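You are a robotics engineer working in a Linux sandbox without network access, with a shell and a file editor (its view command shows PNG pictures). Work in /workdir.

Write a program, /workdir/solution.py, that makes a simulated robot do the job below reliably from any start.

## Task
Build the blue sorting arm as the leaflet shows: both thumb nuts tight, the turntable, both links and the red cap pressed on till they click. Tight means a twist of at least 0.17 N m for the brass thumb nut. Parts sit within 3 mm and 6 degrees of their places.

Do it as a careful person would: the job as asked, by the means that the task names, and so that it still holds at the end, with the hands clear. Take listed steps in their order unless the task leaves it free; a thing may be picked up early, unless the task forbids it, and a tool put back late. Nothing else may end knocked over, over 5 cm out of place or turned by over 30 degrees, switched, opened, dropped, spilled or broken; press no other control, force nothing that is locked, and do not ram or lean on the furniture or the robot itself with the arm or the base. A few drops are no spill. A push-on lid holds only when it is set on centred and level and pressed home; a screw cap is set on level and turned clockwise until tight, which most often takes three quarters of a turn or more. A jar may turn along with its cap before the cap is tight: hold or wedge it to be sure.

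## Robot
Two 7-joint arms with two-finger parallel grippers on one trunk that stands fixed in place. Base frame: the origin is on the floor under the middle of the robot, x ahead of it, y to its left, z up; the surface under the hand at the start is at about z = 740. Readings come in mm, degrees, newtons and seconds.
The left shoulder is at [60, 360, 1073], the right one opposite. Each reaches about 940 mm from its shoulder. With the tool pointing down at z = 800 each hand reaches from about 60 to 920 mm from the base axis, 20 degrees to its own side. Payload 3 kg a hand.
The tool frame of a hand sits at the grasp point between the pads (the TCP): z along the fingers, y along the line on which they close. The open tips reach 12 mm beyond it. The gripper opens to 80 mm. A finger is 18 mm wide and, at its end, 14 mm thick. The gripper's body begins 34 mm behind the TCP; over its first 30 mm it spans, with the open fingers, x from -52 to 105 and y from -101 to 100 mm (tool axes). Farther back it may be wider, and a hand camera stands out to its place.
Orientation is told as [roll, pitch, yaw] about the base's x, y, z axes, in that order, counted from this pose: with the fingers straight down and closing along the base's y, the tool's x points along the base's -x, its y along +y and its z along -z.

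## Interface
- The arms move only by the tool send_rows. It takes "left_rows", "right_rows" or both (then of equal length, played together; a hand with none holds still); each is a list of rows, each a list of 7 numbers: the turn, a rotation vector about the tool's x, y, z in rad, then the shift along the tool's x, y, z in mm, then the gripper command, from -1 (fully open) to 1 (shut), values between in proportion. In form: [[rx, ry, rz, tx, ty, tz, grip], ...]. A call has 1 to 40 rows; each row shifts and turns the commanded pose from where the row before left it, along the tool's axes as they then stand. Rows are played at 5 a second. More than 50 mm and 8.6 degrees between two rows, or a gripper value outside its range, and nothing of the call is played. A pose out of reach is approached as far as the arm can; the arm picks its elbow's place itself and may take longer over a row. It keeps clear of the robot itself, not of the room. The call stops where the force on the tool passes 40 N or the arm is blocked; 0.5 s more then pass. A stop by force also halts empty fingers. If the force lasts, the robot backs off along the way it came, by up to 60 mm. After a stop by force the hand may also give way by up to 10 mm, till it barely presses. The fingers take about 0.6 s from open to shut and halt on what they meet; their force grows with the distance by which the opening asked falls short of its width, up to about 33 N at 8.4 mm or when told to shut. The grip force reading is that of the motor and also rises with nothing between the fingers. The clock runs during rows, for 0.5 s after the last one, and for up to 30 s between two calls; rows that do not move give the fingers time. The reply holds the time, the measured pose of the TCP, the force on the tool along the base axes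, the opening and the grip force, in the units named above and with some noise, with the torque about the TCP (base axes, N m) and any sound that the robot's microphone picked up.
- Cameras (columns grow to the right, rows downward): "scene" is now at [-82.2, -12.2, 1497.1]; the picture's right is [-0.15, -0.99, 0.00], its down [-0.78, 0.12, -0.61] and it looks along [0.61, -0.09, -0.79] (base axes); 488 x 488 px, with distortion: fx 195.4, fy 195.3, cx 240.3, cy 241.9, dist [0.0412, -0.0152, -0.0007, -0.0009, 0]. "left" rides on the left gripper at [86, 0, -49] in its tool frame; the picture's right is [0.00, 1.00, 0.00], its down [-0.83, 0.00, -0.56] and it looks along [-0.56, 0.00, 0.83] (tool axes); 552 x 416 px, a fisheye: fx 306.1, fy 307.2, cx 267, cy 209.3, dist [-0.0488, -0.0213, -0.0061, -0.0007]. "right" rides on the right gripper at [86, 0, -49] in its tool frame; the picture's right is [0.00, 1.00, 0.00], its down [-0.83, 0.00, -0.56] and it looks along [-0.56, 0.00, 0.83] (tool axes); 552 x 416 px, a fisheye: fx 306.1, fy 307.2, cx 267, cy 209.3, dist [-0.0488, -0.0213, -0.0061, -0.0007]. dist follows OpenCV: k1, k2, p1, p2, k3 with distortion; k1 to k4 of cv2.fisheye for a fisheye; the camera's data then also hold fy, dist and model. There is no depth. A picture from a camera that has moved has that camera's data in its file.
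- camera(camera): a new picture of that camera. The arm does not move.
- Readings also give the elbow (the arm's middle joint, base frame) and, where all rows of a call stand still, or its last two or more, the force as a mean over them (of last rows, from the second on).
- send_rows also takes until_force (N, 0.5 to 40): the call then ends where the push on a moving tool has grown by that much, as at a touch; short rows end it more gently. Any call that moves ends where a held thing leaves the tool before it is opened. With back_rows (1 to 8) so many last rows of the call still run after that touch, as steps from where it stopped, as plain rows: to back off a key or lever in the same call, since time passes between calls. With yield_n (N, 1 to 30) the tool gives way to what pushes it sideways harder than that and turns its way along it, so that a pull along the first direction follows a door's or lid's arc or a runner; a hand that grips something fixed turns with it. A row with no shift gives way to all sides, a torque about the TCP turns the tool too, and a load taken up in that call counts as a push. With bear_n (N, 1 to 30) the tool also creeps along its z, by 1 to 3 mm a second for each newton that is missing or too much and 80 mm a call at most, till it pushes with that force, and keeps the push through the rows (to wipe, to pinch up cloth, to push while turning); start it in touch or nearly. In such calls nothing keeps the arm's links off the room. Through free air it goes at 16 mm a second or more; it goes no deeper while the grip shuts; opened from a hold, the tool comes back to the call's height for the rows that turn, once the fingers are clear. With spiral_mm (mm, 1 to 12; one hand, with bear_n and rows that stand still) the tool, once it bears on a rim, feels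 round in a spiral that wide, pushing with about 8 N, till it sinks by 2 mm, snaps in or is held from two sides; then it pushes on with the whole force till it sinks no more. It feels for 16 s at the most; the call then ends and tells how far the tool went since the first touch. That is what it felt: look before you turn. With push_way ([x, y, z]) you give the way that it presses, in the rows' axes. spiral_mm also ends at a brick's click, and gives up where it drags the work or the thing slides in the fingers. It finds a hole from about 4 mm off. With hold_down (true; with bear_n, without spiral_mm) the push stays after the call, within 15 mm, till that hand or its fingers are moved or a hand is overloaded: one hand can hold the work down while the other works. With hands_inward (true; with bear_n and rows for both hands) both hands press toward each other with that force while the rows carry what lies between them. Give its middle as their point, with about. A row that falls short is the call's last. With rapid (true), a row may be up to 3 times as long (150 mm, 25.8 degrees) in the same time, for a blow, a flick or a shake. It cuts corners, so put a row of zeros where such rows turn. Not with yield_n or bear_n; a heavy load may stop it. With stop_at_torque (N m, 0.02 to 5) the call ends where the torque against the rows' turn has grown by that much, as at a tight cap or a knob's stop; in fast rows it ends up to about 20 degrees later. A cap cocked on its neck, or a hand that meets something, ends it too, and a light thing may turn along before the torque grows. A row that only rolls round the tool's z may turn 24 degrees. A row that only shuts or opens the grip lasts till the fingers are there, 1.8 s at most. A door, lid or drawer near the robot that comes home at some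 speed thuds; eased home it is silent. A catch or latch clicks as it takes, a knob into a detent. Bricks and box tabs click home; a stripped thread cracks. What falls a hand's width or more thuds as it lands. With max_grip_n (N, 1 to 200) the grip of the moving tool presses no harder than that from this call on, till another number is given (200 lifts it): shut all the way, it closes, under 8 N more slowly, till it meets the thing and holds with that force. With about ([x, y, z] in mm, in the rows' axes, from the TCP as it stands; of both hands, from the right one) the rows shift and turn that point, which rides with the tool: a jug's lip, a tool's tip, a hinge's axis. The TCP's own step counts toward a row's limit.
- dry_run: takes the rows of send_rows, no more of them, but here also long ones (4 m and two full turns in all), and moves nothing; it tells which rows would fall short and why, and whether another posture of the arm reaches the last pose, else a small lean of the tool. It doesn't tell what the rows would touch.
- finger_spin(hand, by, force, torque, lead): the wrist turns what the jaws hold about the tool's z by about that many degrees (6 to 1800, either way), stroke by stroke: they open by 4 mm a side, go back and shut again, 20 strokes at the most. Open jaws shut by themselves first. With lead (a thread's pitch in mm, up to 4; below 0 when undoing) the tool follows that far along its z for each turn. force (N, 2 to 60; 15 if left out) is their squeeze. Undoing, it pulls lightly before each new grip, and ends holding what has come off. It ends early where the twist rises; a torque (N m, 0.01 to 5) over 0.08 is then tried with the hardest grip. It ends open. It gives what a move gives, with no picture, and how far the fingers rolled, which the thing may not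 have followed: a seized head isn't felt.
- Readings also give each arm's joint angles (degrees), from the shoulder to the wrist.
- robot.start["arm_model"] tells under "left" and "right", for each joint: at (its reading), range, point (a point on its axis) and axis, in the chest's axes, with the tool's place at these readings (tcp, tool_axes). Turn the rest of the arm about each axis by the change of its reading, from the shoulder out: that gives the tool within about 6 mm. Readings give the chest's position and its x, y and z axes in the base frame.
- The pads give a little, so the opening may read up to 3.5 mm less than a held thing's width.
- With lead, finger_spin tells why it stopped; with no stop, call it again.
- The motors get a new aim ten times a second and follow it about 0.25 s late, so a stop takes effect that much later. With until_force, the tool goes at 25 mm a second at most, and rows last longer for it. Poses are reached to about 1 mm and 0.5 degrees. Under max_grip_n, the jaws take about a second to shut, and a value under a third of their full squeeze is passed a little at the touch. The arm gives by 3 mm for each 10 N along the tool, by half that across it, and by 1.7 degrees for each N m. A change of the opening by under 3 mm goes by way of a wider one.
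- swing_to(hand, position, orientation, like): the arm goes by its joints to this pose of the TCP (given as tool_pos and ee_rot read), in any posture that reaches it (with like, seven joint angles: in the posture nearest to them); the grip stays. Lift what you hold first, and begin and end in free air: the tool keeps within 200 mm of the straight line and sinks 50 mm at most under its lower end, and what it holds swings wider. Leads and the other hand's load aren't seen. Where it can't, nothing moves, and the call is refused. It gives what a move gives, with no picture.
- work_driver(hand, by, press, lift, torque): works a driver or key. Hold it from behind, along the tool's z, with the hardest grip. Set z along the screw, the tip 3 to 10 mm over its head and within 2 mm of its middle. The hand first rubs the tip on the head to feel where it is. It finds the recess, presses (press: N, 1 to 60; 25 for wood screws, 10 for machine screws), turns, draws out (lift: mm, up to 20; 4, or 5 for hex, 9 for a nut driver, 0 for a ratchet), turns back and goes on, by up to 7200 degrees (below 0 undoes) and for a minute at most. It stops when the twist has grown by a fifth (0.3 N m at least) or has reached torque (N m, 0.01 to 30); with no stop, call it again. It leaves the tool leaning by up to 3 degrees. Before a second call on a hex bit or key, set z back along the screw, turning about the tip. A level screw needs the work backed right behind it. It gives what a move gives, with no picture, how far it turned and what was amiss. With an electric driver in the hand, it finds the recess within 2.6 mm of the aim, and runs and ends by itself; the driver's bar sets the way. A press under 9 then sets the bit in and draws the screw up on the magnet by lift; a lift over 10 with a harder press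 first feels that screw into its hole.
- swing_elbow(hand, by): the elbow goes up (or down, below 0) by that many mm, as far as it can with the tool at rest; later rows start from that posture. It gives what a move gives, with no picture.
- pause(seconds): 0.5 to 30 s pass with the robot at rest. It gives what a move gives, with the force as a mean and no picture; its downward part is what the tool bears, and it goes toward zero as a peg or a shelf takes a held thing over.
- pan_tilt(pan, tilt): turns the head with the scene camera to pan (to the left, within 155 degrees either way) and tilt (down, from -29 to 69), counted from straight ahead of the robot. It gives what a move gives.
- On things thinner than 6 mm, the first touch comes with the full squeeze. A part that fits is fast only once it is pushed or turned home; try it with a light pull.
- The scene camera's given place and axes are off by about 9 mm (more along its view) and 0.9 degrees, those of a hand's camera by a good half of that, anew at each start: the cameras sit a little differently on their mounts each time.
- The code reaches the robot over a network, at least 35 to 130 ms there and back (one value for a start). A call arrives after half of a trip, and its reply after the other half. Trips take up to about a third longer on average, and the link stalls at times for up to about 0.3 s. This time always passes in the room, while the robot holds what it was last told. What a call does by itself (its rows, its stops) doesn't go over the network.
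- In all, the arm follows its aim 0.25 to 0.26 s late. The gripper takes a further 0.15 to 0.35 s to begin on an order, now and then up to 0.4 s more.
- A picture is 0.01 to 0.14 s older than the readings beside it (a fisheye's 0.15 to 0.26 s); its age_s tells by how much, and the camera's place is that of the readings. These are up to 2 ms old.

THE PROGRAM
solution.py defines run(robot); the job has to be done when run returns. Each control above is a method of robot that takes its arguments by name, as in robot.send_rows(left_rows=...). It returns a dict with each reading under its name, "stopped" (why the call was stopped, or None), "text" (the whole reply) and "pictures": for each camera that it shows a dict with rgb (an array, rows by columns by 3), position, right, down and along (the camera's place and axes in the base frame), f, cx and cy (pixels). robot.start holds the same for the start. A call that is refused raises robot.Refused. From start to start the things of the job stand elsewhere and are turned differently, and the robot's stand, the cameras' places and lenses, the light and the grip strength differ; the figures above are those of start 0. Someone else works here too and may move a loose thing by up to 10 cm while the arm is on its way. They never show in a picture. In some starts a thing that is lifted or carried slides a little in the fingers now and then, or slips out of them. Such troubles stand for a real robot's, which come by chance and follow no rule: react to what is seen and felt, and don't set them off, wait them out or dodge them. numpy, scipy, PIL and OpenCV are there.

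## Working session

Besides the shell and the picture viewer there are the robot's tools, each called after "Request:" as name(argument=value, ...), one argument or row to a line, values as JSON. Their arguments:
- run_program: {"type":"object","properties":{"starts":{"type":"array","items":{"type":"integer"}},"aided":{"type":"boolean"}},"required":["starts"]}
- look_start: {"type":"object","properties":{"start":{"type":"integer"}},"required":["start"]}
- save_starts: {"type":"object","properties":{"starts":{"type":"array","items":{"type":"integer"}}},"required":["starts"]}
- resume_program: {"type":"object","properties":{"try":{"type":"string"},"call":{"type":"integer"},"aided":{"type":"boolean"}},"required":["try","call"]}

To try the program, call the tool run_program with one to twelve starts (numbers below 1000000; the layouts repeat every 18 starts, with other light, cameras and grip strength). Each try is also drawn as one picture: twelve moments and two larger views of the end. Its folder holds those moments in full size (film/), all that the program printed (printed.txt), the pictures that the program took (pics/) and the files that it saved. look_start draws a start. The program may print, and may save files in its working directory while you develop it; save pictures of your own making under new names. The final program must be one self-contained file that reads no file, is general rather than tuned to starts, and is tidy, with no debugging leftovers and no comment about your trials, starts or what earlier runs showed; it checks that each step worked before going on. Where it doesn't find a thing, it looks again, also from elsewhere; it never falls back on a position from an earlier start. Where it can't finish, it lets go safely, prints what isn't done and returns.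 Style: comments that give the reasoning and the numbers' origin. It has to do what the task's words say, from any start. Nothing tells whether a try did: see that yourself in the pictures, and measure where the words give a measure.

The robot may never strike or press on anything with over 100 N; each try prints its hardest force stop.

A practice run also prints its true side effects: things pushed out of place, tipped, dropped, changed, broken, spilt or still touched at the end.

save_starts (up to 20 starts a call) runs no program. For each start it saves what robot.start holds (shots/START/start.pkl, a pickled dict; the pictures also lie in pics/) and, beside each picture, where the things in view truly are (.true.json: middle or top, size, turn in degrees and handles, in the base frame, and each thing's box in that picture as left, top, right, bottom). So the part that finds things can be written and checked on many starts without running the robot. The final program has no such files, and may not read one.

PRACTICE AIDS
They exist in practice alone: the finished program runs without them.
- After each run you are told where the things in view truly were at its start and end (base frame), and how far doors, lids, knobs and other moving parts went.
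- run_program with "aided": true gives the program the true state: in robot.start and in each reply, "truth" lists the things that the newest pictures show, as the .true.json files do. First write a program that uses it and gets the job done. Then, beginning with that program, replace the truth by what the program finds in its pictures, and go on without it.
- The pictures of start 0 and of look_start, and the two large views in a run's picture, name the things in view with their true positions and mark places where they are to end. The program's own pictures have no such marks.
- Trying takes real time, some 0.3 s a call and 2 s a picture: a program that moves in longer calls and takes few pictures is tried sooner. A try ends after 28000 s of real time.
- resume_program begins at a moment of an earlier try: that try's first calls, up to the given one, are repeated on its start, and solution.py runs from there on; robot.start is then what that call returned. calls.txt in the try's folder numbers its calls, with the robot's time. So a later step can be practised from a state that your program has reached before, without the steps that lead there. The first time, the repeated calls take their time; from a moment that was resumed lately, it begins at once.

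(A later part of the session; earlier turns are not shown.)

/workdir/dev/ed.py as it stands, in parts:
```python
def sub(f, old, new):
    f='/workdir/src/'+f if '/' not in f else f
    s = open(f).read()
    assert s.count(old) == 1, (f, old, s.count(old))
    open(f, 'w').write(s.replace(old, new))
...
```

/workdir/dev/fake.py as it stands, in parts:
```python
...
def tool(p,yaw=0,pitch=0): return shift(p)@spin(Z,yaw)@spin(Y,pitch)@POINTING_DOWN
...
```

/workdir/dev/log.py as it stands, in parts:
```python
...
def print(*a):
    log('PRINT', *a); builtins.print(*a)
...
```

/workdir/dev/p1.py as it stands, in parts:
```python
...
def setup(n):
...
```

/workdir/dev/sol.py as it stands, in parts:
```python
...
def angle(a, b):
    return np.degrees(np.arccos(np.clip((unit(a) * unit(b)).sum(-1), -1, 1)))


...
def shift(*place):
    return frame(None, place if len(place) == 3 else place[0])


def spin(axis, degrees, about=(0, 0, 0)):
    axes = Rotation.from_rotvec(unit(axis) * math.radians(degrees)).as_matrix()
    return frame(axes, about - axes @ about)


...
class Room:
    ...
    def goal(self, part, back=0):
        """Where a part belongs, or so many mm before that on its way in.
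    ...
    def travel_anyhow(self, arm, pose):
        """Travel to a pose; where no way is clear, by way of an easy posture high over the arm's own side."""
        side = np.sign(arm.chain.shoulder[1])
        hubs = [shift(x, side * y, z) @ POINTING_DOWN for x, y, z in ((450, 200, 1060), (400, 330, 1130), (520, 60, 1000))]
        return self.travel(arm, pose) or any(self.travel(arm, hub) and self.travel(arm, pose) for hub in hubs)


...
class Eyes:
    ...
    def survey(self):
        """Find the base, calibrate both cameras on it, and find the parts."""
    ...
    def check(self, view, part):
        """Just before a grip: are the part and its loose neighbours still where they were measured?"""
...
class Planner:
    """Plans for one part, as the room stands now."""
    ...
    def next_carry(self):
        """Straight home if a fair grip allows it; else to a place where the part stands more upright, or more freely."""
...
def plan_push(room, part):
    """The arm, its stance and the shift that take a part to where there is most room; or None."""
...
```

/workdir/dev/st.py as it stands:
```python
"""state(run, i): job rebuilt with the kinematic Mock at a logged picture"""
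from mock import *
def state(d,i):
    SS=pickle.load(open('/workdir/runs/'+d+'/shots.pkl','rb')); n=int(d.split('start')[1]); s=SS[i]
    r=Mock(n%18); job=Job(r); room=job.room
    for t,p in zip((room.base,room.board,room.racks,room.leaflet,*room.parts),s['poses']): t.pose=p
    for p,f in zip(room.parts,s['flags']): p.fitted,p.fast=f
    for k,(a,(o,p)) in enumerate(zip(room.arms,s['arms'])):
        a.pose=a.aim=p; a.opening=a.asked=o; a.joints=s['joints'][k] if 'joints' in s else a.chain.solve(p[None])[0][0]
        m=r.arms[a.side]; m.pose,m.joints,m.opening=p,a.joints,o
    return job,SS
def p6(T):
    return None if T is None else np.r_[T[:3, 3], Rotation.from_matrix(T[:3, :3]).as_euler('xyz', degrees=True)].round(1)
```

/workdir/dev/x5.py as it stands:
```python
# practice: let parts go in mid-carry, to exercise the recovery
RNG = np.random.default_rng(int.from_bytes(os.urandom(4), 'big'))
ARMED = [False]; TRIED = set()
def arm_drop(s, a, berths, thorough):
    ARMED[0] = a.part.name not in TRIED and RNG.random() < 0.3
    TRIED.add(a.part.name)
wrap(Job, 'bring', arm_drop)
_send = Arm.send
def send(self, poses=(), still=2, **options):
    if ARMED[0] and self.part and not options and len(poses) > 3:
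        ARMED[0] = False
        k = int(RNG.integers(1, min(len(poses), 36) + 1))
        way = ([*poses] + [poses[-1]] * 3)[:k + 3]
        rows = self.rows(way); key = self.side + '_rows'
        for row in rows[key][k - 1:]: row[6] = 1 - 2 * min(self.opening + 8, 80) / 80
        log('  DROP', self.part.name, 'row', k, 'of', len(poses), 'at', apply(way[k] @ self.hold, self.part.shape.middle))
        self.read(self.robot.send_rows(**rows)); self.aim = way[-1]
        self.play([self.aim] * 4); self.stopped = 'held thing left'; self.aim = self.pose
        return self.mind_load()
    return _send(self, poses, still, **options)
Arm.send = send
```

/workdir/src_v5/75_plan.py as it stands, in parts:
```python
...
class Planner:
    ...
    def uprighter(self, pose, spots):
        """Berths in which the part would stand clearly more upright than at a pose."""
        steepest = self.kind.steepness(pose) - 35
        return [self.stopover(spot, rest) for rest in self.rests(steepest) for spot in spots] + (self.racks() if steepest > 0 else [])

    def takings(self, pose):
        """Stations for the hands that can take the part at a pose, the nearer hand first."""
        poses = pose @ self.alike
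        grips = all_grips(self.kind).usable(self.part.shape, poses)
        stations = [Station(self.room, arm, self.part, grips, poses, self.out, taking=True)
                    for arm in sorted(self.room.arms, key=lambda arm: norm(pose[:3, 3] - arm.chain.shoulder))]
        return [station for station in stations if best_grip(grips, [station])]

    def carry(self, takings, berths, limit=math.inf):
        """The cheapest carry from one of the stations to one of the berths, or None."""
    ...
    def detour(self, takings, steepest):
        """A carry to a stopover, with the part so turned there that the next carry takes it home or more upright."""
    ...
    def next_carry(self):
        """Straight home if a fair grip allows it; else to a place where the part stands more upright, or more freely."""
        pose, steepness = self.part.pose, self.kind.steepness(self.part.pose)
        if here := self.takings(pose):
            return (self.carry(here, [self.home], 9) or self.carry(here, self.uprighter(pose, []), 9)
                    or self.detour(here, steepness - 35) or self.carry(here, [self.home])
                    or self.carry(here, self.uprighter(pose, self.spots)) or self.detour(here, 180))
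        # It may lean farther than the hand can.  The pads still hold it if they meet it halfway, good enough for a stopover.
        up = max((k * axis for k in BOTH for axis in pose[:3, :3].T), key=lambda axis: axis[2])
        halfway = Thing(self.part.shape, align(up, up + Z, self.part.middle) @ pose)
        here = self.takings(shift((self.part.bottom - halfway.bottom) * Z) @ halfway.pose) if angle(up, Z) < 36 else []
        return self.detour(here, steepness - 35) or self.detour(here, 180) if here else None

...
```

```bash
cd /workdir; grep -n "leaflet" runs/033_start64/log.txt runs/035_start28/log.txt runs/028_start28/log.txt | cut -c1-200; grep -n -A3 "== red cap" runs/033_start64/log.txt runs/028_start28/log.txt | grep -E "take|measure" | cut -c1-220; cat dev/fake.py; grep -n "BEHIND" src/*
```

```text
runs/033_start64/log.txt:4:[  96.9] base [669.8   5.  748.7  -0.   -0.1  -0.1] leaflet [174.6 -15.1  -9.    0.   30.    2.2]
runs/035_start28/log.txt:3:[  52.5] base [669.9   5.2 748.5  -0.   -0.1  -0.1] leaflet [174.4 -15.   -9.   -0.   30.    1.5]
runs/028_start28/log.txt:4:[  88.3] base [669.9   5.2 748.7  -0.1  -0.    0.1] leaflet [174.6 -15.1  -9.    0.   30.    2.2]
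runs/033_start64/log.txt-171-[1300.8]   measure v118 red cap True 0.63 [ 822.9 -173.4  754.5 -180.     1.7 -160.1] err [ 0.1 -0.3  1.2] tilt 178/180 yaw -160/150
runs/033_start64/log.txt-172-[1300.8]   take right w 16.0 tcp [-3.  0. -1.] tilt 2 yaw -10 cost 3.4 STOPOVER [ 757.  -396.2  753.6] steep 180
runs/033_start64/log.txt-177-[1335.4]   measure v124 red cap True 0.71 [ 827.9 -203.1  753.8 -180.     2.2 -149.6] err [ 0.1 -0.   0.5] tilt 178/180 yaw -150/151
runs/033_start64/log.txt-178-[1341.8]   measure v126 red cap True 0.62 [ 827.5 -203.1  754.1 -180.     2.2 -164.8] err [-0.2 -0.1  0.8] tilt 178/180 yaw -165/151
runs/033_start64/log.txt-185-[1389.7]   measure v131 red cap True 0.59 [ 753.  -398.   754.3 -180.     2.7  167.5] err [-0.7 -0.1  0.9] tilt 177/179 yaw 168/165
runs/033_start64/log.txt-186-[1389.7]   take right w 16.0 tcp [-6.   0.  -3.3] tilt 45 yaw -100 cost 7.8 STOPOVER [ 750.7 -396.2  748.7] steep 90
runs/033_start64/log.txt-191-[1404.2]   measure v133 red cap True 0.62 [ 753.5 -397.7  754.5 -180.     0.5  121.4] err [-0.5  0.2  1.2] tilt 180/179 yaw 121/165
runs/033_start64/log.txt-192-[1404.2]   take right w 16.0 tcp [-6.   0.  -3.3] tilt 45 yaw -148 cost 7.6 STOPOVER [ 750.7 -396.2  748.7] steep 90
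runs/033_start64/log.txt-193-[1422.9]   taken o 15.3 miss [-0.7 -0.   0.1  0.   0.4 -0. ]
runs/033_start64/log.txt-198-[1441.0]   measure v137 red cap True 0.81 [ 743.8 -395.9  747.9   -0.    90.    -1.2] err [-0.9 -0.  -0.1] tilt 90/90 yaw -1/-1
runs/033_start64/log.txt-199-[1441.0]   take right w 16.0 tcp [ 8.9 -0.  12.5] tilt 15 yaw 179 cost 8.1 home
runs/033_start64/log.txt-200-[1458.9]   taken o 15.1 miss [-0.5 -0.  -0.5 -0.   0.   0. ]
runs/028_start28/log.txt-501-[2384.9]   measure v176 red cap True 0.61 [ 822.8 -173.   754.2 -180.     1.7 -159. ] err [-0.1  0.1  0.8] tilt 178/180 yaw -159/150
runs/028_start28/log.txt-502-[2384.9]   take right w 16.0 tcp [-0.   0.  -4.5] tilt 2 yaw -9 cost 3.4 STOPOVER [ 517.9 -196.8  759.7] steep 180
runs/028_start28/log.txt-503-[2409.4]   taken o 14.5 miss [ 0.4 -0.  -0.3  0.  -0.1 -0. ]
runs/028_start28/log.txt-508-[2426.2]   measure v180 red cap True 0.73 [ 517.3 -199.8  763.6 -180.     0.8  166.7] err [0.4 0.1 1.3] tilt 179/180 yaw 167/218
runs/028_start28/log.txt-509-[2426.2]   take left w 16.0 tcp [-8.1  0.  -1.1] tilt 46 yaw -163 cost 7.1 STOPOVER [ 511.5 -196.8  754.9] steep 90
runs/028_start28/log.txt-514-[2477.1]   measure v186 red cap True 0.85 [ 528.7 -257.3  763.1 -180.     1.5  180. ] err [-0.1  0.7  0.8] tilt 178/180 yaw 180/212
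runs/028_start28/log.txt-515-[2481.3]   measure v188 red cap True 0.81 [ 528.6 -257.8  763.5 -180.     2.2  140. ] err [-0.2  0.1  1.1] tilt 178/180 yaw 140/212
runs/028_start28/log.txt-522-[2517.0]   measure v192 red cap True 0.53 [ 521.2 -196.5  757.7 -180.    86.3   59.2] err [-0.1 -0.9  0.2] tilt 94/86 yaw 59/237
runs/028_start28/log.txt-523-[2517.0]   take right w 16.0 tcp [ 7. -0. 12.] tilt 19 yaw 59 cost 7.5 home
runs/028_start28/log.txt-524-[2532.4]   taken o 14.7 miss [ 0.9  0.   0.9  0.   0.1 -0. ]
runs/028_start28/log.txt-560-[2700.8]   measure v206 red cap True 0.62 [632.7 171.8 756.8   0.   90.   89.3] err [ 0.8  1.2 -0.2] tilt 90/88 yaw 89/-86
runs/028_start28/log.txt-561-[2700.8]   take left w 16.0 tcp [ 8.9 -0.  12.5] tilt 15 yaw -91 cost 7.4 home
runs/028_start28/log.txt-562-[2715.4]   taken o 15.2 miss [-0.   0.  -1.1 -0.   0.4 -0. ]
runs/028_start28/log.txt-598-[2902.3]   measure v222 red cap True 0.60 [630.6 173.1 756.9 180.   90.  -29.5] err [-0.9  1.2 -0.1] tilt 90/88 yaw -30/-31
runs/028_start28/log.txt-599-[2902.3]   take left w 16.0 tcp [ 8.9 -0.  12.5] tilt 15 yaw -30 cost 7.5 home
runs/028_start28/log.txt-600-[2915.6]   taken o 14.9 miss [ 0.5 -0.  -0.5  0.   0.3 -0. ]
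runs/028_start28/log.txt-636-[3105.8]   measure v237 red cap True 0.56 [ 628.2  171.   756.9 -180.    90.   -26.2] err [-0.5  0.8 -0.1] tilt 90/88 yaw -26/-26
runs/028_start28/log.txt-637-[3105.8]   take left w 16.0 tcp [ 8.9 -0.  12.5] tilt 15 yaw -26 cost 7.6 home
runs/028_start28/log.txt-638-[3119.6]   taken o 15.1 miss [ 0.2 -0.   0.7  0.   0.1 -0. ]
runs/028_start28/log.txt-674-[3295.3]   measure v251 red cap True 0.55 [553.  467.2 746.5   0.   84.4 -91.6] err [-0.2  0.9 -0.8] tilt 84/86 yaw -92/267
runs/028_start28/log.txt-675-[3295.3]   take left w 16.0 tcp [-8.9  0.  12.5] tilt 9 yaw 88 cost 8.6 home
runs/028_start28/log.txt-676-[3319.4]   taken o 14.6 miss [-0.1  0.   0.2 -0.   0.4  0. ]
import pickle,json
from sol import *
class Fake:
    def __init__(s,n): s.start=pickle.load(open(f'/workdir/shots/{n}/start.pkl','rb'))
BS=[(570,-95),(620,-95),(620,5),(570,5),(670,-95),(670,55),(620,5),(520,55),(620,-45),(720,-95),(670,5),(620,-145),(620,-145),(670,-95),(720,-45),(620,-45),(570,5),(670,-95)]
def tool(p,yaw=0,pitch=0): return shift(p)@spin(Z,yaw)@spin(Y,pitch)@POINTING_DOWN
def mkroom(n):
    r=Fake(n%18); arms=[Arm(r,s) for s in ('left','right')]; room=Room(arms)
    B=shift(*BS[n%18],749)
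    room.base.pose=room.board.pose=room.racks.pose=B
    room.leaflet.pose=B@shift(175,0,-9)@LEAFLET_LEAN
    return room
src/20_kit.py:40:BEHIND_LEAFLET = box((0, 300), 424, (0, 340))   # counts as solid, or a hand would seem free to reach through
src/40_room.py:61:        slabs = [(self.base.pose, BASE.bodies[0]), (self.leaflet.pose, BEHIND_LEAFLET)]
```

```bash
cd /workdir/dev; export OMP_NUM_THREADS=1 OPENBLAS_NUM_THREADS=1; cat > w3.py <<'E'
from st import *
np.set_printoptions(precision=1)
job,SS=state('033_start64',119); room=job.room
p=room.parts[-1]; print(p6(p.pose), p6(room.leaflet.pose))
for dx in (0,2,4,6,10):
    L=room.leaflet.pose; room.leaflet.pose=shift(-dx,0,0)@L
    pl=Planner(room,p); t0=time.time(); c=pl.next_carry()
    print(dx,c and (c.arm.side,c.cost,p6(c.tool),angle(c.tool[:3,2],-Z), c.berth.poses[0][:3,3]),time.time()-t0)
    if not c:
        d=plan_push(room,p); print('   push',d and (d[0].side,p6(d[1]),d[2]))
    room.leaflet.pose=L
E
python3 w3.py; sed -n 168,180p ../runs/033_start64/log.txt | cut -c1-200
```

```text
[ 822.9 -173.4  754.5 -180.     1.7 -160.1] [844.4 -10.3 739.9  -0.   29.9   2.2]
0 ('right', np.float64(3.079164141095603), array([ 822.9, -173.4,  755.5,  179.2,    1.4,  169.9]), np.float64(1.6541719221621298), array([ 757. , -396.2,  753.6])) 2.2334845066070557
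2 ('right', np.float64(3.079164141095603), array([ 822.9, -173.4,  755.5,  179.2,    1.4,  169.9]), np.float64(1.6541719221621298), array([ 757. , -396.2,  753.6])) 2.0555667877197266
4 ('right', np.float64(3.1636791945009715), array([ 822.9, -173.4,  755.5,  179.2,    1.4,  169.9]), np.float64(1.6541719221621298), array([ 757. , -396.2,  753.6])) 2.017686367034912
6 ('right', np.float64(3.479071336894762), array([ 822.8, -173.4,  757.5,  179.2,    1.4,  169.9]), np.float64(1.6541719221621298), array([ 757. , -396.2,  753.6])) 1.7486393451690674
10 ('right', np.float64(5.72393174881752), array([ 819.8, -172.9,  758.9,  179.2,    1.4,  169.9]), np.float64(1.6541719221621298), array([ 757. , -396.2,  753.6])) 2.2227771282196045
[1280.5]   seated short 0.7  [-0.1 -0.7  0.7  0.1 -0.   0.3]
[1292.0]   verify v116 True 0.76 [ 0.4 -1.6  2.3  0.7  1.7  0.9] err [-0.7 -0.3  0.2] tilt 2/0 yaw 1/0 base [668.7   4.2  -0.3]
[1292.0] == red cap #633
[1300.8]   measure v118 red cap True 0.63 [ 822.9 -173.4  754.5 -180.     1.7 -160.1] err [ 0.1 -0.3  1.2] tilt 178/180 yaw -160/150
[1300.8]   take right w 16.0 tcp [-3.  0. -1.] tilt 2 yaw -10 cost 3.4 STOPOVER [ 757.  -396.2  753.6] steep 180
[1314.3]       shown red cap 0.09 178
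[1314.3] PRINT red cap: the red cap is not where it was
[1314.3] == red cap #642
[1314.3]   find [('red cap', array([ 823.1, -173.3,  748.2]))]
[1335.4]   measure v124 red cap True 0.71 [ 827.9 -203.1  753.8 -180.     2.2 -149.6] err [ 0.1 -0.   0.5] tilt 178/180 yaw -150/151
[1341.8]   measure v126 red cap True 0.62 [ 827.5 -203.1  754.1 -180.     2.2 -164.8] err [-0.2 -0.1  0.8] tilt 178/180 yaw -165/151
[1341.8]   take right w 16.0 tcp [ 0.  0. -3.] tilt 2 yaw 15 cost 3.1 STOPOVER [ 757.  -396.2  753.6] steep 180
[1360.9]   taken o 15.4 miss [ 1.1 -0.  -0.7  0.  -0.2  0. ]
```

```bash
cd /workdir/dev; export OMP_NUM_THREADS=1 OPENBLAS_NUM_THREADS=1; cat > w4.py <<'E'
from mock import *
np.set_printoptions(precision=1)
def p6(T):
    return None if T is None else np.r_[T[:3, 3], Rotation.from_matrix(T[:3, :3]).as_euler('xyz', degrees=True)].round(1)
room=setup(10)
for q in room.parts[:-1]: q.pose=room.goal(q); q.fitted=True
p=room.parts[-1]; print(p6(p.pose), p6(room.leaflet.pose))
for dx in (-6,-3,0,2,4,6,10):
    L=room.leaflet.pose; room.leaflet.pose=shift(-dx,0,0)@L
    pl=Planner(room,p); t0=time.time(); c=pl.next_carry()
    print(dx,c and (c.arm.side,c.cost,p6(c.tool),angle(c.tool[:3,2],-Z), c.berth.poses[0][:3,3]),time.time()-t0)
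    if not c:
        d=plan_push(room,p); print('   push',d and (d[0].side,p6(d[1]),d[2]))
    room.leaflet.pose=L
E
python3 w4.py
```

```text
[ 823.  -173.   752.7 -180.     0.  -120. ] [845.   5. 740.   0.  30.   0.]
-6 None 0.5302784442901611
   push ('right', array([ 815. , -147.1,  760. ,  180. ,    0. ,  180. ]), array([ -0., -16.,   0.]))
-3 None 0.3159301280975342
   push ('right', array([ 815. , -147.1,  760. ,  180. ,    0. ,  180. ]), array([ -0., -16.,   0.]))
0 None 0.27606725692749023
   push ('right', array([ 815. , -147.1,  760. ,  180. ,    0. ,  180. ]), array([ -0., -16.,   0.]))
2 None 0.22726130485534668
   push ('right', array([ 815. , -147.1,  760. ,  180. ,    0. ,  180. ]), array([ -0., -16.,   0.]))
4 None 0.29859328269958496
   push ('right', array([ 815. , -147.1,  760. ,  180. ,    0. ,  180. ]), array([ -0., -16.,   0.]))
6 None 0.33014988899230957
   push ('right', array([ 815. , -147.1,  760. ,  180. ,    0. ,  180. ]), array([ -0., -16.,   0.]))
10 None 0.30016112327575684
   push ('right', array([ 815. , -147.1,  760. ,  180. ,    0. ,  180. ]), array([ -0., -16.,   0.]))
```

```bash
cd /workdir/dev; python3 - <<'E'
from ed import *
sub('75_plan.py','''        if here := self.takings(pose):
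            return (self.carry(here, [self.home], 9) or self.carry(here, self.uprighter(pose, []), 9)
                    or self.detour(here, steepness - 35) or self.carry(here, [self.home])
                    or self.carry(here, self.uprighter(pose, self.spots)) or self.detour(here, 180))
''','''        for turn in (0, 10, 20) if self.kind.round else (0,):   # a round part is also tried between its 12 steps
            if here := self.takings(pose @ spin(Z, turn)):
                return (self.carry(here, [self.home], 9) or self.carry(here, self.uprighter(pose, []), 9)
                        or self.detour(here, steepness - 35) or self.carry(here, [self.home])
                        or self.carry(here, self.uprighter(pose, self.spots)) or self.detour(here, 180))
''')
E
cd ..; ./build.sh dev/log.py dev/x5.py; cd dev; export OMP_NUM_THREADS=1 OPENBLAS_NUM_THREADS=1; python3 w4.py; python3 mock.py 10
```

```text
[ 823.  -173.   752.7 -180.     0.  -120. ] [845.   5. 740.   0.  30.   0.]
-6 ('right', np.float64(3.7784971140474073), array([ 826. , -173.5,  753.7,  180. ,    0. ,  170. ]), np.float64(0.00011459665254114654), array([ 680. , -375. ,  752.7])) 2.562159299850464
-3 ('right', np.float64(3.942626984056849), array([ 826. , -173.5,  755.7,  180. ,    0. ,  170. ]), np.float64(0.00011459347208369784), array([ 680. , -375. ,  752.7])) 2.2239561080932617
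0 ('right', np.float64(4.281738479384518), array([ 823. , -173. ,  755.7,  180. ,    0. ,  170. ]), np.float64(0.00011459347208369784), array([ 680. , -375. ,  752.7])) 2.056821346282959
2 ('right', np.float64(4.698202953152078), array([ 823. , -173. ,  757.2,  180. ,    0. ,  170. ]), np.float64(0.00011459347208369784), array([ 680. , -375. ,  752.7])) 2.1707324981689453
4 None 0.5128374099731445
   push ('right', array([ 815. , -147.1,  760. ,  180. ,    0. ,  180. ]), array([ -0., -16.,   0.]))
6 None 0.4850437641143799
   push ('right', array([ 815. , -147.1,  760. ,  180. ,    0. ,  180. ]), array([ -0., -16.,   0.]))
10 None 0.4801297187805176
   push ('right', array([ 815. , -147.1,  760. ,  180. ,    0. ,  180. ]), array([ -0., -16.,   0.]))
layout 10 left [] t 749 calls 478 pics 126 swings 4 q3 42 cpu 69
```

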